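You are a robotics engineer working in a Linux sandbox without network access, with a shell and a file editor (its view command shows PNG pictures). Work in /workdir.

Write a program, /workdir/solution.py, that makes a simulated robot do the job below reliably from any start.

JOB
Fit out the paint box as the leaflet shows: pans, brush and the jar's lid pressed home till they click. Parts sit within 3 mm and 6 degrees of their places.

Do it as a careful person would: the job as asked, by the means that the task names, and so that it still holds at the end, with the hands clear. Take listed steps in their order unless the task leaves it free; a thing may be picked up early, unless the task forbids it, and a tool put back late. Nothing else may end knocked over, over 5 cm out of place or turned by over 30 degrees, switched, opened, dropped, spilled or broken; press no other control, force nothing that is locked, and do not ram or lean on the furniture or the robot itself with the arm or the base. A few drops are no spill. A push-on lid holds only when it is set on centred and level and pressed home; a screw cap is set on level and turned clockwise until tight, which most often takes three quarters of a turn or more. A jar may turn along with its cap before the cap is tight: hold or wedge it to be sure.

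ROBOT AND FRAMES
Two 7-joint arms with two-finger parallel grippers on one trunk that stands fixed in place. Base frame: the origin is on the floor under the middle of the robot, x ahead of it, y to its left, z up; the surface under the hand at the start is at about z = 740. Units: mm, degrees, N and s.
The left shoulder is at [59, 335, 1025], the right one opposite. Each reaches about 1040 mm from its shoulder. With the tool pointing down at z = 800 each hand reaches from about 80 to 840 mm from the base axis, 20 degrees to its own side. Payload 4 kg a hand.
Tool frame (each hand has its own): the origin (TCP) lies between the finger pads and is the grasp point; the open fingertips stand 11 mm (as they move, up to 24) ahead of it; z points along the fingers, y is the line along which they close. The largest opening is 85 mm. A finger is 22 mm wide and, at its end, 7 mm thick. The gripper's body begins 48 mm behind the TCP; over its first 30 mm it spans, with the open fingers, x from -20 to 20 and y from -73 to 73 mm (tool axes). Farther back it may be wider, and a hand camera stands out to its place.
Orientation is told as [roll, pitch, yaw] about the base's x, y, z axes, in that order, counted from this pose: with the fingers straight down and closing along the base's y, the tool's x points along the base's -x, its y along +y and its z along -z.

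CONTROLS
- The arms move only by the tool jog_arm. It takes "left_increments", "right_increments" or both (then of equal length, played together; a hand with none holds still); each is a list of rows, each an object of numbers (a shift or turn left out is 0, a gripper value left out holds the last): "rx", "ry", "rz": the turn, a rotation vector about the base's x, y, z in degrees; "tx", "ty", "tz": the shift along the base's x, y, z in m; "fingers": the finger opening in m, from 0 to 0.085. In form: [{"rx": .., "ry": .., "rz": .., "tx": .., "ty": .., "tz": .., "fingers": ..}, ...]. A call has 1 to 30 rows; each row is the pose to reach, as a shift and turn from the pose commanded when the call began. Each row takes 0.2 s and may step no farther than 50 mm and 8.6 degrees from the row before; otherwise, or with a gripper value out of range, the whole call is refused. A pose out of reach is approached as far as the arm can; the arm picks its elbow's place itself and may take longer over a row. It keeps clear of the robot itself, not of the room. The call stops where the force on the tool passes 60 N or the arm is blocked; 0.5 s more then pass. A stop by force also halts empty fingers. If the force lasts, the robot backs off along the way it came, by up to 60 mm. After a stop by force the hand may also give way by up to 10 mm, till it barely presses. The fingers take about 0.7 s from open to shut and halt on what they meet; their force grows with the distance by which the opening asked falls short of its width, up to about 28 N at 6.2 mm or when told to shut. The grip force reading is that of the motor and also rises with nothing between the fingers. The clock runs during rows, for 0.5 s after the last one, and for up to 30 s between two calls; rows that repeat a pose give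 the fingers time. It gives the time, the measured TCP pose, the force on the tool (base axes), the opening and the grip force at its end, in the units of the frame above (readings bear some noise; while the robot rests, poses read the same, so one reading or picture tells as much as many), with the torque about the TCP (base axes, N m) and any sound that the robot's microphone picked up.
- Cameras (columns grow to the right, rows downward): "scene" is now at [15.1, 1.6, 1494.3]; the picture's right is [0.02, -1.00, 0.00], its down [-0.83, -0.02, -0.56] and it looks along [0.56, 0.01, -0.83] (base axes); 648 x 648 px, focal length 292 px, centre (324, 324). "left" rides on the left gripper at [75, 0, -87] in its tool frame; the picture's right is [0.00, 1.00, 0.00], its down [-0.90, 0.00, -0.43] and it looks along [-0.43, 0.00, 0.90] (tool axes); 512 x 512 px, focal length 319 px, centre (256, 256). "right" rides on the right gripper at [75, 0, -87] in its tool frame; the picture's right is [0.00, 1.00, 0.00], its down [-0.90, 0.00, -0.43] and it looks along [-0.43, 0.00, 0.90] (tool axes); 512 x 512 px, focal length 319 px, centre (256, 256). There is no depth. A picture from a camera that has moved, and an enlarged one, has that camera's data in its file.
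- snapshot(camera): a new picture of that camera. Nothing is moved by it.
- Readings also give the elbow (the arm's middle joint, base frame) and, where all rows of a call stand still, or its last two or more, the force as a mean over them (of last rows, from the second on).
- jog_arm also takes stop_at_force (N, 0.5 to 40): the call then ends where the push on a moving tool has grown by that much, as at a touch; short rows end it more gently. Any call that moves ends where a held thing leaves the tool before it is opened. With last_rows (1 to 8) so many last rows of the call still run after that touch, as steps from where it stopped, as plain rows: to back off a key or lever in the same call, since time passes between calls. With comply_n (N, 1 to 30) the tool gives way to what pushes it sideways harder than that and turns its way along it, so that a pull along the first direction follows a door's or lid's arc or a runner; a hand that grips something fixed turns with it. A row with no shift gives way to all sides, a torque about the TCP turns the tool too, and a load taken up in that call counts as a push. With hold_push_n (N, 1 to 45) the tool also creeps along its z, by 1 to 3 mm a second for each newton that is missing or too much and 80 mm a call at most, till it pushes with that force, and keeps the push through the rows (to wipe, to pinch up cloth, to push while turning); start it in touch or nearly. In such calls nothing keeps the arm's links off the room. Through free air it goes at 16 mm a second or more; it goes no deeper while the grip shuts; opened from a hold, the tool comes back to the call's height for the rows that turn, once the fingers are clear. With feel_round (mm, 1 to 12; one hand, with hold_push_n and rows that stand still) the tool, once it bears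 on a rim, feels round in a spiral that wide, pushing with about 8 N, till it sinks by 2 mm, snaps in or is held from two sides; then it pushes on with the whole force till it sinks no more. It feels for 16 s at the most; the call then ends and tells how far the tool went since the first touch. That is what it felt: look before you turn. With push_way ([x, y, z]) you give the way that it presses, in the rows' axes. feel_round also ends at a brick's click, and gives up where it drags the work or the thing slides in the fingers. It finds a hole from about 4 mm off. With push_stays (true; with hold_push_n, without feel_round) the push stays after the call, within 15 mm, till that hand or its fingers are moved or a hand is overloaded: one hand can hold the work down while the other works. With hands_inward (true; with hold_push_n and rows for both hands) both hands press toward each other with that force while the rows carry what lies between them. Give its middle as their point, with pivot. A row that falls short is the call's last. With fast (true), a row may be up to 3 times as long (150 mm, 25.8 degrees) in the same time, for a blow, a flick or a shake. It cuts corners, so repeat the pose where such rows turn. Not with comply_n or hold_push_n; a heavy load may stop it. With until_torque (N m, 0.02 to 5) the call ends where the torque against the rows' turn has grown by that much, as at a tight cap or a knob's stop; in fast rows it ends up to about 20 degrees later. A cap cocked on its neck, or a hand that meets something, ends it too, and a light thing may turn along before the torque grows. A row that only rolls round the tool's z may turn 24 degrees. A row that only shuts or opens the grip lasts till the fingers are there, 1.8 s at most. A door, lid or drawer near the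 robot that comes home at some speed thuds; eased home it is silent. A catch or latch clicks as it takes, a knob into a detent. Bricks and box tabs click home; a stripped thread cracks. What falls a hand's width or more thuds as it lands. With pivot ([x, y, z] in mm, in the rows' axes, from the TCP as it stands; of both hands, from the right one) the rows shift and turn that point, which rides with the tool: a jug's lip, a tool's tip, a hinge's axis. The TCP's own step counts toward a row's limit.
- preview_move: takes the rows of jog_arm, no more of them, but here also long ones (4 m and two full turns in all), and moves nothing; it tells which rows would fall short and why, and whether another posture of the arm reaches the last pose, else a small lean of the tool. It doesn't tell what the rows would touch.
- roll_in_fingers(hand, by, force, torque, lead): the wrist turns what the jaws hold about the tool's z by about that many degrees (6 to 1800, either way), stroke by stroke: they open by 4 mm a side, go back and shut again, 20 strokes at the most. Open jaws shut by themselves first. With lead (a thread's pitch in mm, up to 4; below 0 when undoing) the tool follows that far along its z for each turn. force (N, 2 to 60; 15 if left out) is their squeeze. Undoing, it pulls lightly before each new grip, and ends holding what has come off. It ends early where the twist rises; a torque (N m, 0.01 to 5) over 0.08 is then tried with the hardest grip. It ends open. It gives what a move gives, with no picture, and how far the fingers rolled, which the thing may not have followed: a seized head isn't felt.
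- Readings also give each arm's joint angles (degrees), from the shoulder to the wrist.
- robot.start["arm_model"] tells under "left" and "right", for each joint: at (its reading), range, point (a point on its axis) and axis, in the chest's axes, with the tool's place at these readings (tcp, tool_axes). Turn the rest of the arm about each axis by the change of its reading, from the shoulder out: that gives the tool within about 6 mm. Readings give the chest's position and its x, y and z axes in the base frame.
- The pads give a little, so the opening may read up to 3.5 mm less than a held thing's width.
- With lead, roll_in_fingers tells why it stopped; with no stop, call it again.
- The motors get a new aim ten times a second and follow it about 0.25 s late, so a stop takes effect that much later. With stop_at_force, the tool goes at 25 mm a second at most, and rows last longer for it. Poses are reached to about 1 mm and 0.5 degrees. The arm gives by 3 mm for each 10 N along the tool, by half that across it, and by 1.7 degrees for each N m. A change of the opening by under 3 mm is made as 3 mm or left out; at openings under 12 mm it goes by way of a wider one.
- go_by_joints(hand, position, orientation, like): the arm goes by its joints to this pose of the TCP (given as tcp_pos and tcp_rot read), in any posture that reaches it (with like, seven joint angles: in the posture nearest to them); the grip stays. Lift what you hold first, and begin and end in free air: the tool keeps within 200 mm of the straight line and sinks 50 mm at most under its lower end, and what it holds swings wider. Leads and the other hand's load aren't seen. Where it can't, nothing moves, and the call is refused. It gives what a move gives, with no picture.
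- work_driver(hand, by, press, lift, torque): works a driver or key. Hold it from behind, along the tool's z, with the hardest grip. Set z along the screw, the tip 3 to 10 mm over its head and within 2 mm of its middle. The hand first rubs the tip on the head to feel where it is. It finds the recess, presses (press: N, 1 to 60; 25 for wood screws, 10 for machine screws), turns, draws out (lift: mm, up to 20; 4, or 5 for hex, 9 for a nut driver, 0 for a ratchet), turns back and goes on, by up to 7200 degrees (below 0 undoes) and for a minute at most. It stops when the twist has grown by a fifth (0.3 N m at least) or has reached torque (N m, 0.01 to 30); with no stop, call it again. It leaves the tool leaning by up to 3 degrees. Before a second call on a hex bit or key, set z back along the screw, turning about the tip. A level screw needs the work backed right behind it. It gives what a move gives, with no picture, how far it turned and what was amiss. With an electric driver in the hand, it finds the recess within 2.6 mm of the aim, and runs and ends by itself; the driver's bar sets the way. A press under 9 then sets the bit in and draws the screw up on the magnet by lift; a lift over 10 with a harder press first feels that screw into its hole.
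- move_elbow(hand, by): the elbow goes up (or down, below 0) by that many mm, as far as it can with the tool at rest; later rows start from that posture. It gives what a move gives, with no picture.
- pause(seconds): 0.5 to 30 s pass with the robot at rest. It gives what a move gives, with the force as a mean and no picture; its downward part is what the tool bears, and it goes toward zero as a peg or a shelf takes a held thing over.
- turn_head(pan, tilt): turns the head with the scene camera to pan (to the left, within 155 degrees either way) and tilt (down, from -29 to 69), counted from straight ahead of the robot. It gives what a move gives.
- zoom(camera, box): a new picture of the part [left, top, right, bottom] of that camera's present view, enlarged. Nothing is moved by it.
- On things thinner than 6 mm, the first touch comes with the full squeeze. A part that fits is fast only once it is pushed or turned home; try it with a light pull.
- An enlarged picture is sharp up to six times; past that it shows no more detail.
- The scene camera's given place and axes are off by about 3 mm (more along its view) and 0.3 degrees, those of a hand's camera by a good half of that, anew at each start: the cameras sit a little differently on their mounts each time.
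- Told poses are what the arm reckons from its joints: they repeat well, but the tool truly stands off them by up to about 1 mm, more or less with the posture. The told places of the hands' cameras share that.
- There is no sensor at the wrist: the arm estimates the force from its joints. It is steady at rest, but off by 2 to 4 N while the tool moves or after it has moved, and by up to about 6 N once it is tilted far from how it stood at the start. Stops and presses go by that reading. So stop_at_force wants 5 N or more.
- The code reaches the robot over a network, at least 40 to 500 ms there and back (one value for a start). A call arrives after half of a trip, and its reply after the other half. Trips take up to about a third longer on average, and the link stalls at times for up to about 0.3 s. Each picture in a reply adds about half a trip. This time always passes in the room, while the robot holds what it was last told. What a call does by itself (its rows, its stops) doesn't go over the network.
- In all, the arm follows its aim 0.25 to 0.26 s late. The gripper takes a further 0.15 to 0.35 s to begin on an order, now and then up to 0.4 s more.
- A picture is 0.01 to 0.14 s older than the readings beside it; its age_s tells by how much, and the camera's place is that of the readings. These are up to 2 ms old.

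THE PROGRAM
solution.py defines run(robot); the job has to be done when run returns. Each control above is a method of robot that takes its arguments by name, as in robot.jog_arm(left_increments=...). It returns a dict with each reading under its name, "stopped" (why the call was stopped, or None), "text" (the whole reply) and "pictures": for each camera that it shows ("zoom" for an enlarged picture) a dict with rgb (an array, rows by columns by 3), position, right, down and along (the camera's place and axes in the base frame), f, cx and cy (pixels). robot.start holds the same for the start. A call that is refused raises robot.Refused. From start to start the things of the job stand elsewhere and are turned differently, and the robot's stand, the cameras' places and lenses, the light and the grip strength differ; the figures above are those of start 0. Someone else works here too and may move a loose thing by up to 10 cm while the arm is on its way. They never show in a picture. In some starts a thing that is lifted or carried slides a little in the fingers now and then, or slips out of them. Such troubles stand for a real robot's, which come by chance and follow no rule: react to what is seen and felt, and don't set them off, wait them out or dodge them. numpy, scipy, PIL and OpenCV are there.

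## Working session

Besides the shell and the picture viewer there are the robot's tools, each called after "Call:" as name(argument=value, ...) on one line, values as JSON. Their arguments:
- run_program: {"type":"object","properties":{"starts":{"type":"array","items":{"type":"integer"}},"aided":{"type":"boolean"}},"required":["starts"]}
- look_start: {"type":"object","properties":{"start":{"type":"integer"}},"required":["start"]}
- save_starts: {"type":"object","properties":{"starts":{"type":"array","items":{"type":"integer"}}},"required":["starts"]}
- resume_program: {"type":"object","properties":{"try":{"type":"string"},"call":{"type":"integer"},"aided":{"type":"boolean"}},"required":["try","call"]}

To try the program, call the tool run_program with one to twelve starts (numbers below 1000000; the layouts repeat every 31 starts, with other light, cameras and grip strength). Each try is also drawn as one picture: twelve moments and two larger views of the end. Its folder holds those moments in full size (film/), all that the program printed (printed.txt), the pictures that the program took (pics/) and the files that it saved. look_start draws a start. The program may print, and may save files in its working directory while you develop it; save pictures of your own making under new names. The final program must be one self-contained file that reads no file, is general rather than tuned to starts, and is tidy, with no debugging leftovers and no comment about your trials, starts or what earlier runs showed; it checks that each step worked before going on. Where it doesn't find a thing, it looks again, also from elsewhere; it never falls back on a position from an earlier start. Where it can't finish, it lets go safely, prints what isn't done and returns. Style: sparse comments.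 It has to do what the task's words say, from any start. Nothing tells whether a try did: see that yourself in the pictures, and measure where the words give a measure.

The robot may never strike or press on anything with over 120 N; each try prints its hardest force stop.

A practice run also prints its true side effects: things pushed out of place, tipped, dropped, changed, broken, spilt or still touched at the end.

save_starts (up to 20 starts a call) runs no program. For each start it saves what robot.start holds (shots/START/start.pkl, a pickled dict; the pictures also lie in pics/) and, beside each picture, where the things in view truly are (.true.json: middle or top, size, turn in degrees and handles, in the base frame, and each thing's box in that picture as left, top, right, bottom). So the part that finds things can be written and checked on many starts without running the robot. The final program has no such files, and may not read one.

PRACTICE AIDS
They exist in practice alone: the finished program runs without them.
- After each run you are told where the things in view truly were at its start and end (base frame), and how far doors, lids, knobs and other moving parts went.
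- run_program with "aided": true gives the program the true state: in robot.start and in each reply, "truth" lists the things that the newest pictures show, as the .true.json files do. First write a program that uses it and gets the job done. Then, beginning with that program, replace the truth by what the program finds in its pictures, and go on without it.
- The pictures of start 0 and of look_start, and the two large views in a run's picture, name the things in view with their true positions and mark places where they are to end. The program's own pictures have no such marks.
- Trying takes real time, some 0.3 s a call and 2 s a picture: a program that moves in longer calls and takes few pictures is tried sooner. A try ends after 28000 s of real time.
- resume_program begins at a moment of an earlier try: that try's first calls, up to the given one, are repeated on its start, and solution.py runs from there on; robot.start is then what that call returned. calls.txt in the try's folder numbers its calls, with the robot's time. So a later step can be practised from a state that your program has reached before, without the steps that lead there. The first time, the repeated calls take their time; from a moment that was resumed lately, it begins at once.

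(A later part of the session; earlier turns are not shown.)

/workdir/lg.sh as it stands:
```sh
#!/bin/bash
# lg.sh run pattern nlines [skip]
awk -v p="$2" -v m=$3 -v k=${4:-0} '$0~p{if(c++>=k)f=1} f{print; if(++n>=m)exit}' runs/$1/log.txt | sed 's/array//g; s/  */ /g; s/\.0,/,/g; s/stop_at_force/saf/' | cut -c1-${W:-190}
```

Call:
run_program(starts=[1,3,5,8,10,11,12,15,16,17,19,20], aided=true)

```text
start 1: the program ran to its end; ended at 491 s after 230 calls; force stops 0; side effects: none; picture: runs/019_start1/film.png
truly, at the start (base frame, mm): mixing dish middle [726.0, -340.0, 754.0], turned 160.0 degrees; water jar middle [617.0, -246.0, 765.0], turned 12.0 degrees; paint pan middle [750.0, 35.0, 753.0], turned 3.0 degrees; paint pan middle [723.0, 137.0, 753.0], turned 33.0 degrees; paint pan middle [524.0, 9.0, 753.0], turned -24.0 degrees; paint pan middle [746.0, 311.0, 753.0], turned 171.0 degrees; paint pan middle [670.0, 346.0, 752.0], turned 50.0 degrees; paint pan middle [485.0, 144.0, 753.0], turned -105.0 degrees; paint pan middle [718.0, 223.0, 753.0], turned -83.0 degrees; paint pan middle [491.0, 204.0, 753.0], turned 3.0 degrees; jar lid middle [600.0, -303.0, 752.0], turned -84.0 degrees; travel brush middle [537.0, -300.0, 758.0], turned -90.0 degrees; paint parts board middle [623.0, -40.0, 749.0], turned -90.0 degrees; teal stitched napkin middle [586.0, 552.0, 741.0], its own corners [[718.0, 431.0, 741.0], [709.0, 675.0, 742.0], [462.0, 668.0, 741.0], [471.0, 424.0, 743.0]], 100% lying open; paint box middle [643.0, -40.0, 753.0], turned -90.0 degrees
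truly, at the end (base frame, mm): mixing dish middle [627.0, 22.0, 758.0], turned -90.0 degrees; water jar middle [617.0, -134.0, 769.0], turned 90.0 degrees; paint pan middle [685.0, 76.0, 757.0], turned -90.0 degrees; paint pan middle [685.0, 43.0, 757.0], turned 90.0 degrees; paint pan middle [685.0, 10.0, 757.0], turned -90.0 degrees; paint pan middle [685.0, -23.0, 757.0], turned 90.0 degrees; paint pan middle [685.0, -56.0, 757.0], turned 90.0 degrees; paint pan middle [685.0, -89.0, 757.0], turned -90.0 degrees; paint pan middle [685.0, -122.0, 757.0], turned -90.0 degrees; paint pan middle [685.0, -155.0, 757.0], turned -90.0 degrees; jar lid middle [617.0, -134.0, 787.0], turned 36.0 degrees; travel brush middle [586.0, -1.0, 758.0], turned -90.0 degrees; teal stitched napkin middle [586.0, 552.0, 741.0], its own corners [[718.0, 431.0, 741.0], [709.0, 675.0, 742.0], [462.0, 668.0, 741.0], [471.0, 424.0, 743.0]], 100% lying open
The paint box is fitted out.
calls 230 t 490.6

start 3: the program ran to its end; ended at 436 s after 229 calls; force stops 0; side effects: none; picture: runs/019_start3/film.png
truly, at the start (base frame, mm): mixing dish middle [774.0, -232.0, 754.0], turned 45.0 degrees; water jar middle [667.0, -142.0, 765.0], turned -98.0 degrees; paint pan middle [628.0, 261.0, 753.0], turned -96.0 degrees; paint pan middle [756.0, 204.0, 753.0], turned -85.0 degrees; paint pan middle [606.0, 495.0, 747.0], turned -123.0 degrees; paint pan middle [736.0, 445.0, 752.0], turned 29.0 degrees; paint pan middle [660.0, 361.0, 753.0], turned 16.0 degrees; paint pan middle [491.0, 40.0, 753.0], turned -26.0 degrees; paint pan middle [746.0, 332.0, 753.0], turned 37.0 degrees; paint pan middle [493.0, 269.0, 753.0], turned -110.0 degrees; jar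 lid middle [651.0, -293.0, 752.0], turned -126.0 degrees; travel brush middle [537.0, -200.0, 758.0], turned -90.0 degrees; paint parts board middle [623.0, 60.0, 749.0], turned -90.0 degrees; paint box middle [643.0, 60.0, 753.0], turned -90.0 degrees
truly, at the end (base frame, mm): mixing dish middle [628.0, 122.0, 758.0], turned 90.0 degrees; water jar middle [619.0, -35.0, 769.0], turned 0.0 degrees; paint pan middle [685.0, 175.0, 757.0], turned -90.0 degrees; paint pan middle [686.0, 142.0, 757.0], turned -90.0 degrees; paint pan middle [686.0, 109.0, 757.0], turned 90.0 degrees; paint pan middle [686.0, 76.0, 757.0], turned -89.0 degrees; paint pan middle [686.0, 43.0, 757.0], turned -90.0 degrees; paint pan middle [686.0, 10.0, 757.0], turned -90.0 degrees; paint pan middle [686.0, -23.0, 757.0], turned -90.0 degrees; paint pan middle [686.0, -56.0, 757.0], turned -90.0 degrees; jar lid middle [619.0, -35.0, 787.0], turned -34.0 degrees; travel brush middle [587.0, 98.0, 758.0], turned -90.0 degrees; teal stitched napkin middle [586.0, 652.0, 741.0], its own corners [[718.0, 531.0, 741.0], [709.0, 775.0, 742.0], [462.0, 768.0, 741.0], [471.0, 524.0, 743.0]], 100% lying open
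The paint box is fitted out.
calls 229 t 436.2

start 5: the program ran to its end; ended at 538 s after 258 calls; force stops 0; side effects: none; picture: runs/019_start5/film.png
truly, at the start (base frame, mm): mixing dish middle [728.0, -362.0, 754.0], turned 22.0 degrees; water jar middle [756.0, -138.0, 765.0], turned -167.0 degrees; paint pan middle [651.0, 133.0, 753.0], turned 82.0 degrees; paint pan middle [757.0, 12.0, 753.0], turned 30.0 degrees; paint pan middle [693.0, 338.0, 753.0], turned 43.0 degrees; paint pan middle [718.0, 285.0, 753.0], turned -90.0 degrees; paint pan middle [572.0, 391.0, 747.0], turned -138.0 degrees; paint pan middle [488.0, 37.0, 753.0], turned -93.0 degrees; paint pan middle [776.0, 210.0, 753.0], turned 160.0 degrees; paint pan middle [506.0, 146.0, 753.0], turned -166.0 degrees; jar lid middle [610.0, -270.0, 752.0], turned -67.0 degrees; travel brush middle [537.0, -300.0, 758.0], turned -90.0 degrees; paint parts board middle [623.0, -40.0, 749.0], turned -90.0 degrees; paint box middle [643.0, -40.0, 753.0], turned -90.0 degrees; paint box leaflet middle [896.0, -72.0, 873.0], turned -89.0 degrees
truly, at the end (base frame, mm): mixing dish middle [628.0, 21.0, 758.0], turned 90.0 degrees; water jar middle [617.0, -135.0, 769.0], turned -90.0 degrees; paint pan middle [685.0, 75.0, 757.0], turned 90.0 degrees; paint pan middle [685.0, 42.0, 757.0], turned 90.0 degrees; paint pan middle [685.0, 9.0, 757.0], turned 90.0 degrees; paint pan middle [685.0, -24.0, 757.0], turned -90.0 degrees; paint pan middle [685.0, -57.0, 757.0], turned 90.0 degrees; paint pan middle [685.0, -90.0, 757.0], turned -90.0 degrees; paint pan middle [685.0, -123.0, 757.0], turned 90.0 degrees; paint pan middle [685.0, -156.0, 757.0],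 turned -90.0 degrees; jar lid middle [617.0, -135.0, 787.0], turned 24.0 degrees; travel brush middle [586.0, -2.0, 758.0], turned -90.0 degrees; teal stitched napkin middle [586.0, 552.0, 741.0], its own corners [[718.0, 431.0, 741.0], [709.0, 675.0, 742.0], [462.0, 668.0, 741.0], [471.0, 424.0, 743.0]], 100% lying open
pan 3: pan 3 isn't seen
pan 7: the left arm didn't get there (stopped in row 2 (left hand): the held thing left the tool; the commanded pose is now the measured one)
The paint box is fitted out.
calls 258 t 537.8

start 8: the program ran to its end; ended at 516 s after 242 calls; force stops 0; side effects: none; picture: runs/019_start8/film.png
truly, at the start (base frame, mm): mixing dish middle [732.0, -215.0, 754.0], turned 89.0 degrees; water jar middle [643.0, -198.0, 765.0], turned 166.0 degrees; paint pan middle [755.0, 189.0, 753.0], turned 157.0 degrees; paint pan middle [759.0, 85.0, 753.0], turned 147.0 degrees; paint pan middle [538.0, -43.0, 753.0], turned -6.0 degrees; paint pan middle [724.0, 373.0, 753.0], turned 83.0 degrees; paint pan middle [467.0, 167.0, 753.0], turned 41.0 degrees; paint pan middle [578.0, 316.0, 753.0], turned -157.0 degrees; paint pan middle [756.0, 303.0, 753.0], turned 57.0 degrees; paint pan middle [465.0, 264.0, 753.0], turned -52.0 degrees; jar lid middle [588.0, -363.0, 752.0], turned 69.0 degrees; travel brush middle [537.0, -250.0, 758.0], turned -90.0 degrees; paint parts board middle [623.0, 10.0, 749.0], turned -90.0 degrees; paint box middle [643.0, 10.0, 753.0], turned -90.0 degrees; paint box leaflet middle [900.0, 19.0, 873.0], turned -91.0 degrees
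truly, at the end (base frame, mm): mixing dish middle [628.0, 72.0, 758.0], turned 90.0 degrees; water jar middle [618.0, -85.0, 769.0], turned -90.0 degrees; paint pan middle [686.0, 125.0, 757.0], turned 90.0 degrees; paint pan middle [686.0, 92.0, 757.0], turned 90.0 degrees; paint pan middle [686.0, 59.0, 757.0], turned -90.0 degrees; paint pan middle [686.0, 26.0, 757.0], turned 90.0 degrees; paint pan middle [686.0, -7.0, 757.0], turned 90.0 degrees; paint pan middle [686.0, -40.0, 757.0], turned 90.0 degrees; paint pan middle [686.0, -73.0, 757.0], turned -90.0 degrees; paint pan middle [686.0, -106.0, 757.0], turned -90.0 degrees; jar lid middle [618.0, -85.0, 787.0], turned -169.0 degrees; travel brush middle [587.0, 48.0, 758.0], turned -90.0 degrees; teal stitched napkin middle [586.0, 602.0, 741.0], its own corners [[718.0, 481.0, 741.0], [709.0, 725.0, 742.0], [462.0, 718.0, 741.0], [471.0, 474.0, 743.0]], 100% lying open
pan 8: the part slipped out of the fingers
The paint box is fitted out.
calls 242 t 516.2

start 10: the program ran to its end; ended at 582 s after 278 calls; force stops 0; side effects: none; picture: runs/019_start10/film.png
truly, at the start (base frame, mm): mixing dish middle [799.0, -329.0, 753.0], turned 9.0 degrees; water jar middle [698.0, -237.0, 765.0], turned 43.0 degrees; paint pan middle [628.0, 161.0, 753.0], turned -96.0 degrees; paint pan middle [688.0, 171.0, 753.0], turned -6.0 degrees; paint pan middle [475.0, 351.0, 751.0], turned -138.0 degrees; paint pan middle [743.0, 348.0, 751.0], turned 59.0 degrees; paint pan middle [661.0, 303.0, 753.0], turned 75.0 degrees; paint pan middle [498.0, 278.0, 753.0], turned -15.0 degrees; paint pan middle [788.0, 211.0, 752.0], turned -119.0 degrees; paint pan middle [607.0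, 382.0, 747.0], turned 74.0 degrees; jar lid middle [617.0, -364.0, 752.0], turned 31.0 degrees; travel brush middle [537.0, -300.0, 758.0], turned -90.0 degrees; paint parts board middle [623.0, -40.0, 749.0], turned -90.0 degrees; paint box middle [643.0, -40.0, 753.0], turned -90.0 degrees; teal stitched napkin middle [586.0, 552.0, 741.0], its own corners [[718.0, 430.0, 741.0], [709.0, 674.0, 742.0], [463.0, 668.0, 741.0], [471.0, 424.0, 743.0]], 100% lying open
truly, at the end (base frame, mm): mixing dish middle [628.0, 23.0, 758.0], turned 90.0 degrees; water jar middle [618.0, -134.0, 769.0], turned 90.0 degrees; paint pan middle [686.0, 76.0, 757.0], turned -90.0 degrees; paint pan middle [686.0, 43.0, 757.0], turned -90.0 degrees; paint pan middle [686.0, 10.0, 757.0], turned 90.0 degrees; paint pan middle [686.0, -23.0, 757.0], turned 90.0 degrees; paint pan middle [686.0, -56.0, 757.0], turned 90.0 degrees; paint pan middle [686.0, -89.0, 757.0], turned -90.0 degrees; paint pan middle [686.0, -122.0, 757.0], turned -90.0 degrees; paint pan middle [686.0, -155.0, 757.0], turned 90.0 degrees; jar lid middle [618.0, -134.0, 787.0], turned 61.0 degrees; travel brush middle [587.0, -1.0, 758.0], turned -90.0 degrees; teal stitched napkin middle [586.0, 552.0, 741.0], its own corners [[718.0, 430.0, 741.0], [709.0, 674.0, 742.0], [463.0, 668.0, 741.0], [471.0, 424.0, 743.0]], 100% lying open
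pan 4: pan 4 has slid too far in the fingers
pan 5: the part slipped out of the fingers
pan 7: the part slipped out of the fingers
pan 8: the part slipped out of the fingers
The paint box is fitted out.
calls 278 t 581.3

start 11: the program ran to its end; ended at 478 s after 247 calls; force stops 0; side effects: none; picture: runs/019_start11/film.png
truly, at the start (base frame, mm): mixing dish middle [709.0, -397.0, 754.0], turned 1.0 degrees; water jar middle [628.0, -243.0, 765.0], turned 115.0 degrees; paint pan middle [650.0, 174.0, 753.0], turned -1.0 degrees; paint pan middle [746.0, 174.0, 753.0], turned -96.0 degrees; paint pan middle [468.0, 86.0, 753.0], turned -152.0 degrees; paint pan middle [759.0, 292.0, 753.0], turned 151.0 degrees; paint pan middle [654.0, 236.0, 753.0], turned -25.0 degrees; paint pan middle [484.0, 310.0, 753.0], turned 87.0 degrees; paint pan middle [718.0, 223.0, 753.0], turned -83.0 degrees; paint pan middle [586.0, 359.0, 750.0], turned 72.0 degrees; jar lid middle [652.0, -329.0, 752.0], turned 115.0 degrees; travel brush middle [537.0, -300.0, 758.0], turned -90.0 degrees; paint parts board middle [623.0, -40.0, 749.0], turned -90.0 degrees; paint box middle [643.0, -40.0, 753.0], turned -90.0 degrees; teal stitched napkin middle [586.0, 552.0, 741.0], its own corners [[718.0, 430.0, 741.0], [709.0, 674.0, 742.0], [463.0, 668.0, 741.0], [471.0, 424.0, 743.0]], 100% lying open
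truly, at the end (base frame, mm): mixing dish middle [627.0, 22.0, 758.0], turned 90.0 degrees; water jar middle [617.0, -135.0, 769.0], turned 179.0 degrees; paint pan middle [685.0, 75.0, 757.0], turned -90.0 degrees; paint pan middle [685.0, 42.0, 757.0], turned -90.0 degrees; paint pan middle [685.0, 9.0, 757.0], turned -90.0 degrees; paint pan middle [685.0, -24.0, 757.0], turned 90.0 degrees; paint pan middle [685.0, -57.0, 757.0], turned -90.0 degrees; paint pan middle [685.0, -90.0, 757.0], turned 90.0 degrees; paint pan middle [685.0, -123.0, 757.0], turned -90.0 degrees; paint pan middle [685.0, -156.0, 757.0], turned 90.0 degrees; jar lid middle [617.0, -135.0, 787.0], turned -170.0 degrees; travel brush middle [586.0, -3.0, 758.0], turned -90.0 degrees; teal stitched napkin middle [586.0, 552.0, 741.0], its own corners [[718.0, 430.0, 741.0], [709.0, 674.0, 742.0], [463.0, 668.0, 741.0], [471.0, 424.0, 743.0]], 100% lying open
pan 1: pan 1 isn't seen
The paint box is fitted out.
calls 247 t 478.1

start 12: the program ran to its end; ended at 474 s after 232 calls; force stops 0; side effects: none; picture: runs/019_start12/film.png
truly, at the start (base frame, mm): mixing dish middle [718.0, -295.0, 754.0], turned -94.0 degrees; water jar middle [628.0, -255.0, 765.0], turned -80.0 degrees; paint pan middle [691.0, 152.0, 753.0], turned 22.0 degrees; paint pan middle [747.0, 104.0, 753.0], turned 12.0 degrees; paint pan middle [705.0, 398.0, 747.0], turned -115.0 degrees; paint pan middle [755.0, 323.0, 753.0], turned 92.0 degrees; paint pan middle [607.0, 317.0, 753.0], turned 127.0 degrees; paint pan middle [689.0, 217.0, 753.0], turned -53.0 degrees; paint pan middle [750.0, 200.0, 753.0], turned -154.0 degrees; paint pan middle [546.0, 133.0, 753.0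], turned 66.0 degrees; jar lid middle [682.0, -398.0, 752.0], turned 76.0 degrees; travel brush middle [537.0, -300.0, 758.0], turned -90.0 degrees; paint parts board middle [623.0, -40.0, 749.0], turned -90.0 degrees; teal stitched napkin middle [586.0, 552.0, 741.0], its own corners [[718.0, 431.0, 741.0], [709.0, 675.0, 742.0], [462.0, 668.0, 741.0], [471.0, 424.0, 743.0]], 100% lying open; paint box middle [643.0, -40.0, 753.0], turned -90.0 degrees
truly, at the end (base frame, mm): mixing dish middle [628.0, 22.0, 758.0], turned -91.0 degrees; water jar middle [618.0, -135.0, 769.0], turned 0.0 degrees; paint pan middle [686.0, 76.0, 757.0], turned -90.0 degrees; paint pan middle [686.0, 43.0, 757.0], turned -90.0 degrees; paint pan middle [686.0, 10.0, 757.0], turned -90.0 degrees; paint pan middle [686.0, -23.0, 757.0], turned 90.0 degrees; paint pan middle [686.0, -56.0, 757.0], turned 90.0 degrees; paint pan middle [686.0, -89.0, 757.0], turned -90.0 degrees; paint pan middle [686.0, -122.0, 757.0], turned 90.0 degrees; paint pan middle [686.0, -155.0, 757.0], turned 90.0 degrees; jar lid middle [618.0, -135.0, 787.0], turned 61.0 degrees; travel brush middle [587.0, -2.0, 758.0], turned -90.0 degrees; teal stitched napkin middle [586.0, 552.0, 741.0], its own corners [[718.0, 431.0, 741.0], [709.0, 675.0, 742.0], [462.0, 668.0, 741.0], [471.0, 424.0, 743.0]], 100% lying open
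The paint box is fitted out.
calls 232 t 473.4

start 15: the program ran to its end; ended at 182 s after 69 calls; force stops 0; side effects: none; picture: runs/019_start15/film.png
truly, at the start (base frame, mm): mixing dish middle [769.0, -296.0, 754.0], turned 101.0 degrees; water jar middle [730.0, -134.0, 765.0], turned -98.0 degrees; paint pan middle [751.0, 155.0, 753.0], turned 165.0 degrees; paint pan middle [707.0, 267.0, 753.0], turned 30.0 degrees; paint pan middle [492.0, 307.0, 753.0], turned -24.0 degrees; paint pan middle [793.0, 322.0, 751.0], turned -103.0 degrees; paint pan middle [508.0, 392.0, 753.0], turned -157.0 degrees; paint pan middle [531.0, 119.0, 753.0], turned -22.0 degrees; paint pan middle [764.0, 456.0, 751.0], turned 13.0 degrees; paint pan middle [555.0, 265.0, 753.0], turned 30.0 degrees; jar lid middle [661.0, -313.0, 752.0], turned -148.0 degrees; travel brush middle [537.0, -200.0, 758.0], turned -90.0 degrees; paint parts board middle [623.0, 60.0, 749.0], turned -90.0 degrees; paint box middle [643.0, 60.0, 753.0], turned -90.0 degrees
truly, at the end (base frame, mm): mixing dish middle [769.0, -296.0, 754.0], turned 101.0 degrees; water jar middle [730.0, -134.0, 765.0], turned -98.0 degrees; paint pan middle [685.0, 176.0, 757.0], turned 90.0 degrees; paint pan middle [685.0, 142.0, 758.0], turned -90.0 degrees; paint pan middle [492.0, 307.0, 753.0], turned -24.0 degrees; paint pan middle [793.0, 322.0, 751.0], turned -103.0 degrees; paint pan middle [508.0, 392.0, 753.0], turned -157.0 degrees; paint pan middle [531.0, 119.0, 753.0], turned -22.0 degrees; paint pan middle [764.0, 456.0, 751.0], turned 13.0 degrees; paint pan middle [555.0, 265.0, 753.0], turned 30.0 degrees; jar lid middle [661.0, -313.0, 752.0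], turned -148.0 degrees; travel brush middle [537.0, -200.0, 758.0], turned -90.0 degrees; teal stitched napkin middle [586.0, 652.0, 741.0], its own corners [[718.0, 531.0, 741.0], [709.0, 775.0, 742.0], [462.0, 768.0, 741.0], [471.0, 524.0, 743.0]], 100% lying open
pan 2: no grip on pan 2 is free
pan 2: no grip on pan 2 is free
pan 2: no grip on pan 2 is free
pan 2: no grip on pan 2 is free
Stopped: pan 2 can't be fitted
Not done: pan 2, pan 3, pan 4, pan 5, pan 6, pan 7, pan 8, brush, mixing dish, jar, lid
calls 69 t 181.9

start 16: the program ran to its end; ended at 396 s after 234 calls; force stops 0; side effects: none; picture: runs/019_start16/film.png
truly, at the start (base frame, mm): mixing dish middle [727.0, -277.0, 754.0], turned -178.0 degrees; water jar middle [622.0, -137.0, 765.0], turned -161.0 degrees; paint pan middle [628.0, 261.0, 753.0], turned -96.0 degrees; paint pan middle [693.0, 258.0, 753.0], turned -120.0 degrees; paint pan middle [600.0, 455.0, 751.0], turned -16.0 degrees; paint pan middle [749.0, 348.0, 753.0], turned 2.0 degrees; paint pan middle [522.0, 107.0, 753.0], turned 163.0 degrees; paint pan middle [495.0, 257.0, 753.0], turned 112.0 degrees; paint pan middle [774.0, 410.0, 753.0], turned -160.0 degrees; paint pan middle [601.0, 373.0, 753.0], turned 6.0 degrees; jar lid middle [587.0, -296.0, 752.0], turned 157.0 degrees; travel brush middle [537.0, -200.0, 758.0], turned -90.0 degrees; paint parts board middle [623.0, 60.0, 749.0], turned -90.0 degrees; paint box middle [643.0, 60.0, 753.0], turned -90.0 degrees; paint box leaflet middle [893.0, 60.0, 873.0], turned -90.0 degrees
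truly, at the end (base frame, mm): mixing dish middle [628.0, 122.0, 758.0], turned -90.0 degrees; water jar middle [618.0, -35.0, 769.0], turned -90.0 degrees; paint pan middle [686.0, 175.0, 757.0], turned -90.0 degrees; paint pan middle [686.0, 142.0, 757.0], turned -90.0 degrees; paint pan middle [686.0, 109.0, 757.0], turned -90.0 degrees; paint pan middle [686.0, 76.0, 757.0], turned -90.0 degrees; paint pan middle [686.0, 43.0, 757.0], turned 90.0 degrees; paint pan middle [686.0, 10.0, 757.0], turned 90.0 degrees; paint pan middle [686.0, -23.0, 757.0], turned 90.0 degrees; paint pan middle [686.0, -56.0, 757.0], turned -90.0 degrees; jar lid middle [618.0, -35.0, 787.0], turned -82.0 degrees; travel brush middle [587.0, 97.0, 758.0], turned -90.0 degrees; teal stitched napkin middle [586.0, 652.0, 741.0], its own corners [[718.0, 530.0, 741.0], [709.0, 774.0, 742.0], [463.0, 768.0, 741.0], [471.0, 524.0, 743.0]], 100% lying open
pan 7: the part slipped out of the fingers
The paint box is fitted out.
calls 234 t 396.2

start 17: the program ran to its end; ended at 446 s after 235 calls; force stops 0; side effects: none; picture: runs/019_start17/film.png
truly, at the start (base frame, mm): mixing dish middle [754.0, -259.0, 754.0], turned -134.0 degrees; water jar middle [651.0, -118.0, 765.0], turned -71.0 degrees; paint pan middle [742.0, 242.0, 753.0], turned 127.0 degrees; paint pan middle [755.0, 105.0, 753.0], turned 173.0 degrees; paint pan middle [497.0, 281.0, 753.0], turned -84.0 degrees; paint pan middle [793.0, 385.0, 751.0], turned -7.0 degrees; paint pan middle [495.0, 490.0, 747.0], turned 10.0 degrees; paint pan middle [495.0, 56.0, 753.0], turned -9.0 degrees; paint pan middle [739.0, 317.0, 753.0], turned 93.0 degrees; paint pan middle [601.0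, 353.0, 753.0], turned 110.0 degrees; jar lid middle [578.0, -280.0, 752.0], turned 156.0 degrees; travel brush middle [537.0, -200.0, 758.0], turned -90.0 degrees; paint parts board middle [623.0, 60.0, 749.0], turned -90.0 degrees; paint box middle [643.0, 60.0, 753.0], turned -90.0 degrees; teal stitched napkin middle [586.0, 652.0, 741.0], its own corners [[718.0, 530.0, 741.0], [709.0, 774.0, 742.0], [463.0, 768.0, 741.0], [471.0, 524.0, 743.0]], 100% lying open; paint box leaflet middle [893.0, 60.0, 873.0], turned -90.0 degrees
truly, at the end (base frame, mm): mixing dish middle [629.0, 123.0, 758.0], turned -90.0 degrees; water jar middle [618.0, -35.0, 769.0], turned 0.0 degrees; paint pan middle [686.0, 176.0, 757.0], turned 90.0 degrees; paint pan middle [686.0, 143.0, 757.0], turned 90.0 degrees; paint pan middle [686.0, 110.0, 757.0], turned -90.0 degrees; paint pan middle [686.0, 77.0, 757.0], turned -90.0 degrees; paint pan middle [686.0, 44.0, 757.0], turned -90.0 degrees; paint pan middle [686.0, 11.0, 757.0], turned -90.0 degrees; paint pan middle [686.0, -22.0, 757.0], turned 90.0 degrees; paint pan middle [686.0, -55.0, 757.0], turned 90.0 degrees; jar lid middle [618.0, -35.0, 787.0], turned -125.0 degrees; travel brush middle [587.0, 99.0, 758.0], turned -90.0 degrees; teal stitched napkin middle [586.0, 652.0, 741.0], its own corners [[718.0, 530.0, 741.0], [709.0, 774.0, 742.0], [463.0, 768.0, 741.0], [471.0, 524.0, 743.0]], 100% lying open
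pan 2: the fingers met something above pan 2
The paint box is fitted out.
calls 235 t 445.4

start 19: the program ran to its end; ended at 429 s after 241 calls; force stops 0; side effects: none; picture: runs/019_start19/film.png
truly, at the start (base frame, mm): mixing dish middle [764.0, -276.0, 754.0], turned -90.0 degrees; water jar middle [629.0, -115.0, 765.0], turned 10.0 degrees; paint pan middle [657.0, 255.0, 753.0], turned -78.0 degrees; paint pan middle [756.0, 222.0, 753.0], turned -47.0 degrees; paint pan middle [699.0, 329.0, 753.0], turned 93.0 degrees; paint pan middle [722.0, 432.0, 753.0], turned -103.0 degrees; paint pan middle [483.0, 414.0, 753.0], turned -8.0 degrees; paint pan middle [576.0, 252.0, 753.0], turned 85.0 degrees; paint pan middle [799.0, 309.0, 751.0], turned 80.0 degrees; paint pan middle [465.0, 217.0, 753.0], turned -101.0 degrees; jar lid middle [611.0, -310.0, 752.0], turned 166.0 degrees; travel brush middle [537.0, -200.0, 758.0], turned -90.0 degrees; paint parts board middle [623.0, 60.0, 749.0], turned -90.0 degrees; paint box middle [643.0, 60.0, 753.0], turned -90.0 degrees
truly, at the end (base frame, mm): mixing dish middle [628.0, 122.0, 758.0], turned -90.0 degrees; water jar middle [617.0, -35.0, 769.0], turned 90.0 degrees; paint pan middle [686.0, 175.0, 757.0], turned -90.0 degrees; paint pan middle [686.0, 142.0, 757.0], turned -90.0 degrees; paint pan middle [685.0, 109.0, 757.0], turned 90.0 degrees; paint pan middle [685.0, 76.0, 757.0], turned -90.0 degrees; paint pan middle [685.0, 43.0, 757.0], turned -90.0 degrees; paint pan middle [685.0, 10.0, 757.0], turned 90.0 degrees; paint pan middle [685.0, -23.0, 757.0], turned -90.0 degrees; paint pan middle [685.0, -56.0, 757.0], turned -90.0 degrees; jar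 lid middle [617.0, -35.0, 787.0], turned -122.0 degrees; travel brush middle [587.0, 98.0, 758.0], turned -90.0 degrees; teal stitched napkin middle [586.0, 652.0, 741.0], its own corners [[718.0, 530.0, 741.0], [709.0, 774.0, 742.0], [463.0, 768.0, 741.0], [471.0, 524.0, 743.0]], 100% lying open
The paint box is fitted out.
calls 241 t 428.7

start 20: the program ran to its end; ended at 442 s after 244 calls; force stops 0; side effects: none; picture: runs/019_start20/film.png
truly, at the start (base frame, mm): mixing dish middle [743.0, -307.0, 754.0], turned 167.0 degrees; water jar middle [752.0, -184.0, 765.0], turned 95.0 degrees; paint pan middle [753.0, 9.0, 753.0], turned -51.0 degrees; paint pan middle [759.0, 138.0, 753.0], turned 18.0 degrees; paint pan middle [494.0, 203.0, 753.0], turned -56.0 degrees; paint pan middle [789.0, 227.0, 752.0], turned -162.0 degrees; paint pan middle [626.0, 319.0, 753.0], turned 157.0 degrees; paint pan middle [704.0, 349.0, 751.0], turned -92.0 degrees; paint pan middle [718.0, 223.0, 753.0], turned -83.0 degrees; paint pan middle [533.0, 96.0, 753.0], turned -77.0 degrees; jar lid middle [686.0, -381.0, 752.0], turned -179.0 degrees; travel brush middle [537.0, -300.0, 758.0], turned -90.0 degrees; paint parts board middle [623.0, -40.0, 749.0], turned -90.0 degrees; paint box middle [643.0, -40.0, 753.0], turned -90.0 degrees; paint box leaflet middle [893.0, -40.0, 873.0], turned -90.0 degrees
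truly, at the end (base frame, mm): mixing dish middle [627.0, 22.0, 758.0], turned -90.0 degrees; water jar middle [617.0, -135.0, 769.0], turned 180.0 degrees; paint pan middle [685.0, 75.0, 757.0], turned -90.0 degrees; paint pan middle [685.0, 42.0, 757.0], turned -90.0 degrees; paint pan middle [685.0, 9.0, 757.0], turned -90.0 degrees; paint pan middle [685.0, -24.0, 757.0], turned 90.0 degrees; paint pan middle [685.0, -57.0, 757.0], turned 90.0 degrees; paint pan middle [685.0, -90.0, 757.0], turned -90.0 degrees; paint pan middle [685.0, -123.0, 757.0], turned -90.0 degrees; paint pan middle [685.0, -156.0, 757.0], turned -90.0 degrees; jar lid middle [617.0, -135.0, 787.0], turned -60.0 degrees; travel brush middle [586.0, -2.0, 758.0], turned -90.0 degrees; teal stitched napkin middle [586.0, 552.0, 741.0], its own corners [[718.0, 430.0, 741.0], [709.0, 674.0, 742.0], [463.0, 668.0, 741.0], [471.0, 424.0, 743.0]], 100% lying open
The paint box is fitted out.
calls 244 t 442.4
```

```bash
cd /workdir; ./lg.sh 019_start15 'insert..\x27left\x27, \x27pan 2' 42
```

```text
insert ['left', 'pan 2']
 #45 t132 l n20 [685.2, 143, 803.2] [0.1, -0.2, 90.3] F [-1, 0.7, -2.0] op 44.8 
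 #46 snapshot {'camera': 'left'} 
 fit_box (([643.24, 60.51, 745.82, -0.01, 0. , 0.19]), 0.66) 0.3s
 #47 zoom {'camera': 'left', 'box': [164, 211, 340, 387]} 
 fit_held pan 2 slip [ 1.31 -0.62 -0.74 -0.15 -1.03 0.32] q0.90 truth [685, 143, 782.0] y-89.0 t0 err [ 0.83 1.57 -1.31] 0.2s
 #48 t134 l n1 [684.6, 141.4, 787.9] [0, 0.8, 90.0] F [-1.7, 0.5, -1.8] op 44.8 
 #49 t136 l n10 {'saf': 7} [684.6, 141.2, 782.8] [0.1, 0.8, 90.0] F [-2.3, 1.6, 0.4] op 44.8 the force on the tool ch 
 #50 t140 l n18 {'saf': 22} [684.7, 141.6, 780.6] [-0.1, 0.9, 90.0] F [-1.5, 0.7, 0.6] op 44.8 the force on the tool ch 
 #51 t142 l n1 [684.4, 140.9, 780.5] [-0.1, 0.8, 90.0] F [-1.4, 0.8, -0.2] op 52.8 
 #52 t143 l n3 [683.4, 142.1, 824.6] [0.2, 0.8, 90.0] F [-1, -0.1, -1.3] op 52.8 
 #53 snapshot {'camera': 'left'} 
 fit_box (([643.14, 60.77, 746.01, 0.01, 0. , 0.17]), 0.69) 0.3s
 #54 zoom {'camera': 'left', 'box': [174, 182, 322, 330]} 
 fit_closely pan 2 [685.04 142.84 766.27 -8.69 0.26 0.26] q0.98 truth [685, 141, 760.0] y-90.0 t9 err [ 0.01 0.78 -0.65] 0.2s
 miss pan 2 [ 0.04 -0.05 2.24 -8.7 0.27 0.09] 0.0s
 miss pan 2 [ 0.04 -0.05 2.24 -8.7 0.27 0.09] 0.0s
press ['left', 'pan 2']
 #55 t146 l n1 [685.4, 142.8, 806.7] [0, -0.2, 90.0] F [-0.5, -0.4, -0.5] op 36.0 
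 #56 t151 l n28 {'saf': 32} [686.4, 142.3, 791.7] [-0.2, 0.5, 89.9] F [-1, -0.1, 1.5] op 32.8 the force on the tool ch 
 #57 t153 l n4 [683.7, 143.8, 831.4] [0.2, -0.4, 90.5] F [-2.5, -1, -1.6] op 36.0 
 #58 t155 l n1 [683.7, 143.8, 831.3] [0.2, -0.4, 90.5] F [-2.4, -1.1, -1.6] op 60.0 
 #59 snapshot {'camera': 'left'} 
 fit_box (([643.31, 60.31, 745.92, -0. , -0.01, 0.18]), 0.7) 0.7s
 #60 zoom {'camera': 'left', 'box': [176, 170, 324, 318]} 
 fit_closely pan 2 [685.02 142.66 764.69 0.44 0.32 0.01] q0.95 truth [685, 142, 758.0] y-90.0 t0 err [-0.02 0.71 -0.31] 0.1s
 miss pan 2 [-0.13 0.22 0.77 0.44 0.33 -0.18] 0.0s
take ['pan 2']
 plan left lean 0 w45 op61 yaw 90 spot None 0.0s
 #61 t157 l n2 [684.6, 142.2, 895.5] [-0.1, -0.2, 90.0] F [-1.1, -0.5, -0.4] op 60.0 
 #62 snapshot {'camera': 'left'} 
 find_part pan 2 [685.83 145.17 759.41 0.58 0.02 -0.46] s0.54 0.6s
 plan !! no grip on pan 2 is free
 take !! no grip on pan 2 is free
recover []
take ['pan 2']
 plan !! no grip on pan 2 is free
 #63 t163 l n1 [686.6, 145.6, 889.0] [0, 0.3, 90.0] F [-2.1, -1, 0.3] op 60.0 
 #64 snapshot {'camera': 'left'} 
 find_part pan 2 [685.9 144.53 759.67 0.66 0.02 0.01] s0.58 1.0s
 plan !! no grip on pan 2 is free
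 take !! no grip on pan 2 is free
```

```bash
cd /workdir; for s in 5 8 10 16; do echo == $s; grep -n -B2 -A12 "held thing left" runs/019_start$s/log.txt | grep "held thing\|fit_closely\|find_part\|^[0-9]*.insert\|fit_held" | sed 's/  */ /g' | cut -c1-200; done
```

```text
== 5
292: #153 t343 l n4 [685.1, -123.4, 799.2] [-0.2, 23.8, 90.2] F [-1.1, -0.9, 1.4] op 34.6 the held thing left the 
293: press !! the left arm didn't get there (stopped in row 2 (left hand): the held thing left the tool; the commanded pose is now the measured one)
294: insert !! the left arm didn't get there (stopped in row 2 (left hand): the held thing left the tool; the commanded pose is now the measured one)
302- find_part pan 7 [ 685.19 -125.26 759.4 -0.23 0. -0.06] s0.57 0.4s
303- find_part jar [ 756.24 -139.06 772.76 0.15 0.38 12.51] s0.28 0.7s
== 8
287-insert ['right', 'pan 8']
288: #153 t348 r n15 [499.7, 205.7, 804.0] [-0.2, 4.4, -57.5] F [-1.6, 1.1, 0.0] op 1.5 the held thing left the 
296- find_part pan 8 [464.84 250.71 759.07 -0.12 -0.04 22.98] s0.48 0.5s
300- fit_closely pan 8 [464.94 250.72 760.04 0.24 0.15 22.94] q0.93 truth [465.0, 250.0, 753.0] y-67.0 t0 err [-0.08 0.74 0.04] 0.2s
== 10
229-insert ['left', 'pan 5']
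230: #116 t269 l n13 [674.5, 99.7, 804.5] [0.7, 12.5, 84.1] F [-0.1, -2.3, 1.6] op 0.0 the held thing left the 
238- find_part !! pan 5 isn't seen
241- find_part pan 5 [668.6 194.27 759. 0.06 -0.11 -5.51] s0.38 1.1s
313: #165 t365 l n9 [546.9, 22.8, 816.3] [3.8, 16.9, 16.1] F [1.1, 0.1, 2.3] op 0.0 the held thing left the 
321- find_part pan 7 [535.16 51.65 759.07 0.12 -0.07 107.5 ] s0.58 0.8s
325- fit_closely pan 7 [534.88 52.16 759.74 -0.07 -0.23 107.16] q1.00 truth [535.0, 53.0, 753.0] y-163.0 t0 err [-0.1 -0.82 -0.26] 0.1s
362: #193 t427 l n14 [514.5, 0.1, 803.1] [0.0, -0.2, 90.1] F [-0.6, 0.6, 2.1] op 18.4 the held thing left the 
371- find_part pan 8 [532.97 75.58 759.06 0. 0.05 -1.79] s0.50 0.7s
== 16
254-insert ['left', 'pan 7']
255: #131 t237 l n20 [749.5, 299.0, 804.8] [-1.3, 6.2, 172.5] F [-2.6, 1.7, -1.3] op 20.7 the held thing left the 
263- find_part pan 7 [763.64 371.57 758.9 0.02 0.14 101.11] s0.43 0.3s
267- fit_closely pan 7 [764.59 370.52 759.94 -0.56 -0.83 100.92] q0.99 truth [765.0, 371.0, 753.0] y-169.0 t0 err [-0.31 -0.45 -0.06] 0.2s
```

```bash
cd /workdir; W=170 ./lg.sh 019_start5 'insert..\x27left\x27, \x27pan 7' 45; echo; grep -n -B12 -A3 "take !! pan 3 isn" runs/019_start5/log.txt | sed 's/  */ /g' | cut -c1-170
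```

```text
insert ['left', 'pan 7']
 #141 t318 l n16 [684.8, -120.1, 805.5] [0.4, 19.7, 90.1] F [-1.8, -2.3, 0.9] op 45.4 
 #142 snapshot {'camera': 'left'} 
 fit_box (([643. , -40.85, 746.06, 0. , 0. , 0.16]), 0.53) 0.2s
 #143 zoom {'camera': 'left', 'box': [170, 234, 336, 400]} 
 fit_held pan 7 slip [-0.81 0.15 0.74 0.45 -3.07 -0.07] q0.85 truth [685, -122, 781.0] y89.0 t5 err [-0.69 -0.18 0.35] 0.3s
 #144 t321 l n1 [686.7, -118.9, 791.7] [-0.6, 22.6, 90.4] F [-1.6, -1.7, 0.4] op 45.4 
 #145 t324 l n12 {'saf': 7} [686, -119.3, 783.1] [-0.5, 23, 90.0] F [-1.6, -0.4, 1.2] op 45.4 the force on the tool ch 
 #146 t328 l n18 {'saf': 22} [685.7, -119, 781.5] [-0.3, 23.4, 90.2] F [-1.7, -0.6, 2.3] op 45.4 the force on the tool ch ['heard: snap']
 #147 t329 l n1 [684.8, -118.8, 781.1] [-0.3, 22.9, 90.2] F [-1.5, -2, 0.1] op 54.0 
 #148 t331 l n3 [684.7, -101.5, 821.6] [-0.3, 22.9, 90.2] F [-2.5, 0.1, 0.8] op 53.6 
 #149 snapshot {'camera': 'left'} 
 fit_box (([643.31, -41.23, 746.06, -0.01, 0. , 0.24]), 0.58) 0.3s
 #150 zoom {'camera': 'left', 'box': [182, 198, 323, 339]} 
 fit_closely pan 7 [ 686.08 -123.17 764.61 -6.74 3.55 0.44] q0.80 truth [686, -123, 757.0] y90.0 t0 err [-0.35 -1. 0.67] 0.9s
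 miss pan 7 [ 0.32 -0.12 0.55 -6.73 3.56 0.19] 0.0s
 miss pan 7 [ 0.32 -0.12 0.55 -6.73 3.56 0.19] 0.0s
press ['left', 'pan 7']
 #151 t336 l n1 [685.9, -122.9, 808.8] [-0.3, 23.9, 90.2] F [-2.1, -1.4, 0.4] op 35.6 
 #152 t342 l n28 {'saf': 32} [686.5, -123.5, 787.7] [0.3, 24.3, 90.3] F [-0.6, -1.9, 2.1] op 45.4 the force on the tool ch 
 #153 t343 l n4 [685.1, -123.4, 799.2] [-0.2, 23.8, 90.2] F [-1.1, -0.9, 1.4] op 34.6 the held thing left the 
 press !! the left arm didn't get there (stopped in row 2 (left hand): the held thing left the tool; the commanded pose is now the measured one)
 insert !! the left arm didn't get there (stopped in row 2 (left hand): the held thing left the tool; the commanded pose is now the measured one)
recover []
 #154 t344 l n2 [684.9, -123.8, 849.3] [-0.2, 23.8, 90.1] F [-2.3, -0.8, 0.8] op 34.6 
take ['pan 7']
 plan right lean 0 w45 op61 yaw -90 spot None 0.0s
 #155 t349 l n20 [419.5, 500.1, 950.7] [0, 0.2, 90.3] F [-2, -0.2, 1.2] op 85.3 
 #156 t354 r n14 [686.3, -123.9, 894.6] [0.1, 0, -89.5] F [-1.9, 2.7, 0.1] op 85.0 
 #157 snapshot {'camera': 'right'} 
 find_part pan 7 [ 685.19 -125.26 759.4 -0.23 0. -0.06] s0.57 0.4s
 find_part jar [ 756.24 -139.06 772.76 0.15 0.38 12.51] s0.28 0.7s
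 plan right lean 0 w45 op61 yaw -90 spot None 0.0s
 #158 t357 r n3 [685.8, -125.4, 819.8] [0.1, -0.1, -90.0] F [-1.8, 0.6, 0.4] op 60.8 
 #159 zoom {'camera': 'right', 'box': [176, 175, 331, 330]} 
 fit_closely pan 7 [ 685.1 -123.77 763.89 0.15 0.21 -0.21] q0.97 truth [686, -123, 757.0] y90.0 t0 err [-0.92 -0.75 -0.11] 0.1s
 plan right lean 0 w45 op61 yaw -90 spot None 0.1s
 #160 t360 r n1 [684.3, -122.3, 813.4] [-0.5, -0.1, -90.4] F [-1.1, 1.7, -1.3] op 60.8 
 #161 t362 r n9 {'saf': 10} [685, -124, 778.9] [-0.3, 0.2, -90.1] F [0.6, 1.3, 0.0] op 60.8 
 #162 t365 r n1 [685.5, -124.1, 779.3] [-0.2, 0.2, -90.1] F [0.9, 1.4, 0.3] op 44.6 
insert ['right', 'pan 7']
 #163 t366 r n1 [685.1, -122.8, 802.8] [-0.1, 0.2, -89.6] F [-1.3, 1, 0.2] op 44.6 ['heard: pop']
 #164 snapshot {'camera': 'right'} 
 fit_box (([642.66, -40.84, 745.86, 0.01, -0.01, 0.01]), 0.66) 0.2s
 #165 zoom {'camera': 'right', 'box': [161, 206, 348, 393]} 

121-take ['pan 3']
122- plan left lean 0 w45 op61 yaw 222 spot None 0.0s
123- #55 t147 r n18 [420.3, -499.7, 950.5] [0.4, 0.1, -89.9] F [1.0, -0.1, -1.4] op 85.3 
124- #56 t152 l n19 [695.3, 336.9, 888.4] [-0.1, 0.1, -137.6] F [-1.8, -0.7, 0.4] op 85.0 
125- #57 snapshot {'camera': 'left'} 
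126- find_part pan 3 [692.29 337.21 759.19 -0.04 -0.11 132.75] s0.51 0.7s
127- find_part pan 4 [717.54 284.33 759.71 -0.47 0.27 -0.08] s0.42 0.4s
128- plan left lean 0 w45 op61 yaw 223 spot None 0.0s
129- #58 t155 l n2 [692.0, 336.9, 820.1] [-0.1, 0.0, -137.2] F [-1.4, -1.1, 0.8] op 60.8 
130- #59 zoom {'camera': 'left', 'box': [178, 180, 330, 332]} 
131- fit_closely pan 3 [693.4 332.79 762.07 15.83 8.9 176.73] q0.30 truth [652.0, 305.0, 753.0] y50.0 t0 err [40.14 27.11 2.22] 2.1s
132- find_part !! pan 3 isn't seen
133: take !! pan 3 isn't seen
134-recover []
135-take ['pan 3']
136- plan left lean 0 w45 op61 yaw 223 spot None 0.0s
```

```bash
cd /workdir; grep -n -B12 -A12 "take !! pan 1 isn" runs/019_start11/log.txt | sed 's/  */ /g' | cut -c1-170; echo; grep -n -B8 -A14 "take !! the fingers met" runs/019_start17/log.txt | sed 's/  */ /g' | cut -c1-170;  echo; grep -n -B12 -A12 "insert !! pan 4 has slid" runs/019_start10/log.txt | sed 's/  */ /g' | cut -c1-170
```

```text
62- plan left lean 0 w45 op51 yaw 178 spot None 0.5s
63- #19 t80 l n13 [650.0, 173.4, 888.2] [0.2, -0.2, 178.4] F [1.9, 0.5, -0.1] op 85.3 
64- #20 snapshot {'camera': 'left'} 
65- find_part pan 1 [649.83 173.88 759.93 0.16 0.15 88.81] s0.67 1.5s
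66- find_part pan 2 [746.01 173.79 759.73 0.03 -0.07 174.49] s0.76 0.6s
67- find_part pan 5 [653.91 236.14 759.54 0.34 -0.01 64.59] s0.43 1.0s
68- find_part pan 7 [717.96 223.04 759.55 0.06 -0.01 6.93] s0.58 1.2s
69- plan left lean 0 w45 op51 yaw 179 spot None 0.2s
70- #21 t83 l n2 [649.9, 174.3, 820.6] [0.2, -0.2, 178.8] F [2.2, -0.2, 1.0] op 51.3 
71- #22 zoom {'camera': 'left', 'box': [179, 174, 333, 328]} 
72- fit_closely pan 1 [650.43 172.48 774.67 31.24 -2.36 82.43] q0.32 truth [592.0, 197.0, 753.0] y-1.0 t0 err [ 56.37 -21.87 15.52] 1.6s
73- find_part !! pan 1 isn't seen
74: take !! pan 1 isn't seen
75-recover []
76-take ['pan 1']
77- plan left lean 0 w45 op51 yaw 179 spot None 0.0s
78- #23 t86 l n2 [650.0, 173.2, 890.4] [-0.3, 0.2, 178.8] F [1.1, 1.2, -1.4] op 51.3 
79- #24 snapshot {'camera': 'left'} 
80- find_part pan 1 [585.11 199.35 759.4 0.68 0.4 88.82] s0.69 0.6s
81- find_part pan 5 [654.07 235.88 759.46 0.3 -0. 64.72] s0.42 0.4s
82- plan left lean 0 w45 op61 yaw 179 spot None 0.1s
83- #25 t88 l n3 [585.0, 199.8, 819.1] [-0.2, -0.8, 178.7] F [-0.3, -0.4, 0.6] op 61.2 
84- #26 zoom {'camera': 'left', 'box': [179, 172, 335, 328]} 
85- fit_closely pan 1 [585.2 199.23 759.75 0.04 0.17 89.21] q0.98 truth [585.0, 199.0, 753.0] y-1.0 t0 err [ 0.19 0.22 -0.25] 0.2s
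86- plan left lean 0 w45 op61 yaw 179 spot None 0.1s

97- plan left lean 8 w45 op61 yaw 173 spot None 0.1s
98- #39 t118 l n2 [746.4, 106.7, 820.4] [0.2, 8.3, 173.2] F [1.3, -1.3, 0.8] op 60.8 
99- #40 zoom {'camera': 'left', 'box': [182, 183, 330, 331]} 
100- fit_closely pan 2 [755.06 104.7 760.06 -0.75 -0.47 83.03] q1.00 truth [755.0, 105.0, 753.0] y173.0 t0 err [ 0.16 -0.33 0.06] 0.2s
101- plan left lean 8 w45 op61 yaw 173 spot None 0.0s
102- #41 t119 l n1 [746.2, 105.8, 810.7] [0.1, 8.6, 172.7] F [0.6, -1.4, -0.1] op 60.8 
103- #42 t122 l n9 {'stop_at_force': 10} [753.3, 105.4, 779.8] [0.4, 8.6, 173.1] F [-1.7, -0.4, 4.9] op 61.2 
104- #43 t122 l n1 [754.0, 105.2, 780.1] [0.3, 8.6, 173.2] F [-0.3, -0.5, 2.5] op 61.2 
105: take !! the fingers met something above pan 2
106-recover []
107- #44 t124 l n2 [753.8, 105.1, 830.0] [0.1, 9.0, 173.2] F [-0.1, -0.7, 0.1] op 60.8 
108-take ['pan 2']
109- plan left lean 8 w45 op61 yaw 173 spot None 0.0s
110- #45 t125 l n2 [737.3, 111.1, 889.0] [1.6, 7.8, 173.3] F [0.6, 0.1, 1.0] op 60.8 
111- #46 snapshot {'camera': 'left'} 
112- find_part pan 2 [747.31 75.47 759.51 -0.17 0.09 82.93] s0.60 0.5s
113- plan left lean 8 w45 op61 yaw 173 spot None 0.0s
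114- #47 t127 l n3 [739.7, 76.5, 820.3] [0.0, 8.0, 173.0] F [1.7, -0.8, 0.7] op 60.8 
115- #48 zoom {'camera': 'left', 'box': [181, 184, 329, 332]} 
116- fit_closely pan 2 [747.79 75.96 760.27 -0.83 -0.57 82.97] q1.00 truth [748.0, 76.0, 753.0] y173.0 t0 err [-0.1 -0.07 0.27] 0.2s
117- plan left lean 8 w45 op61 yaw 173 spot None 0.0s
118- #49 t128 l n1 [740.3, 76.7, 811.5] [0.0, 8.9, 173.0] F [0.4, 0.1, 0.5] op 60.8 
119- #50 t131 l n9 {'stop_at_force': 10} [744.9, 76.7, 776.2] [0.0, 8.8, 173.0] F [-0.3, -0.4, 0.5] op 60.8 

160- fit_closely pan 4 [743.5 349.63 757.91 -3.84 14.89 148.73] q0.99 truth [743.0, 348.0, 751.0] y59.0 t12 err [0.48 0.25 0.04] 0.4s
161- plan left lean 0 w45 op61 yaw 59 spot None 0.1s
162- #75 t186 l n2 [743.0, 359.4, 805.8] [-5.6, 9.9, 58.7] F [-0.3, 1.0, 3.5] op 61.6 
163- #76 t190 l n9 {'stop_at_force': 10} [743.9, 353.0, 774.3] [-5.6, 9.9, 58.7] F [-1.3, 0.2, 0.3] op 61.6 
164- #77 t191 l n1 [743.5, 351.8, 771.8] [-5.5, 9.9, 59.2] F [-0.9, -0.2, 1.9] op 61.6 
165- #78 t193 l n1 [743.7, 352.1, 772.2] [-5.6, 9.9, 59.2] F [-0.8, -0.2, 2.1] op 45.2 
166-insert ['left', 'pan 4']
167- #79 t196 l n13 [683.9, -24.1, 803.0] [-0.2, -0.1, 89.9] F [-0.8, 0.5, 1.3] op 45.2 
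168- #80 snapshot {'camera': 'left'} 
169- fit_box (array([642.97, -41.11, 745.87, 0. , 0. , -0.09]), 0.58) 0.3s
170- #81 zoom {'camera': 'left', 'box': [168, 212, 354, 398]} 
171- fit_held pan 4 slip [-0.58 0.12 -0.34 -0.76 -0.44 -0.08] q0.94 truth [684.0, -24.0, 782.0] y89.0 t2 err [ 0.15 -0.2 -0.84] 0.1s
172: insert !! pan 4 has slid too far in the fingers
173-recover []
174-set_down ['left', '']
175- #82 t202 l n13 [513.9, 0.1, 801.8] [0.1, 0.1, -0.2] F [-0.5, -1.0, 2.1] op 45.2 
176- #83 zoom {'camera': 'left', 'box': [168, 212, 354, 398]} 
177- fit_held pan 4 slip [ 0.5 -0.56 -0.03 -1.11 -0.65 -0.02] q0.92 truth [514.0, -1.0, 781.0] y0.0 t2 err [ 0.87 0.16 -0.72] 0.1s
178- #84 t204 l n1 [515.1, -0.2, 780.9] [0.1, 0.1, -0.1] F [-0.4, 0.3, 2.4] op 45.2 
179- #85 t206 l n11 {'stop_at_force': 6} [514.4, -0.4, 774.8] [0.2, 0.1, -0.1] F [1.1, 0.0, 4.0] op 45.2 the force on the tool ch 
180- #86 t208 l n1 [514.3, -0.4, 774.7] [0.2, 0.1, -0.1] F [1.2, 0.0, 3.4] op 54.8 
181- #87 t209 l n3 [514.2, 0.0, 819.6] [0.1, 0.1, -0.1] F [0.2, -0.7, 0.5] op 54.8 
182-take ['pan 4']
183- plan right lean 0 w45 op61 yaw -180 spot None 0.1s
184- #88 t214 l n16 [420.1, 499.0, 949.8] [-0.3, 0.1, 90.1] F [0.7, -0.9, 2.2] op 84.8 
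```

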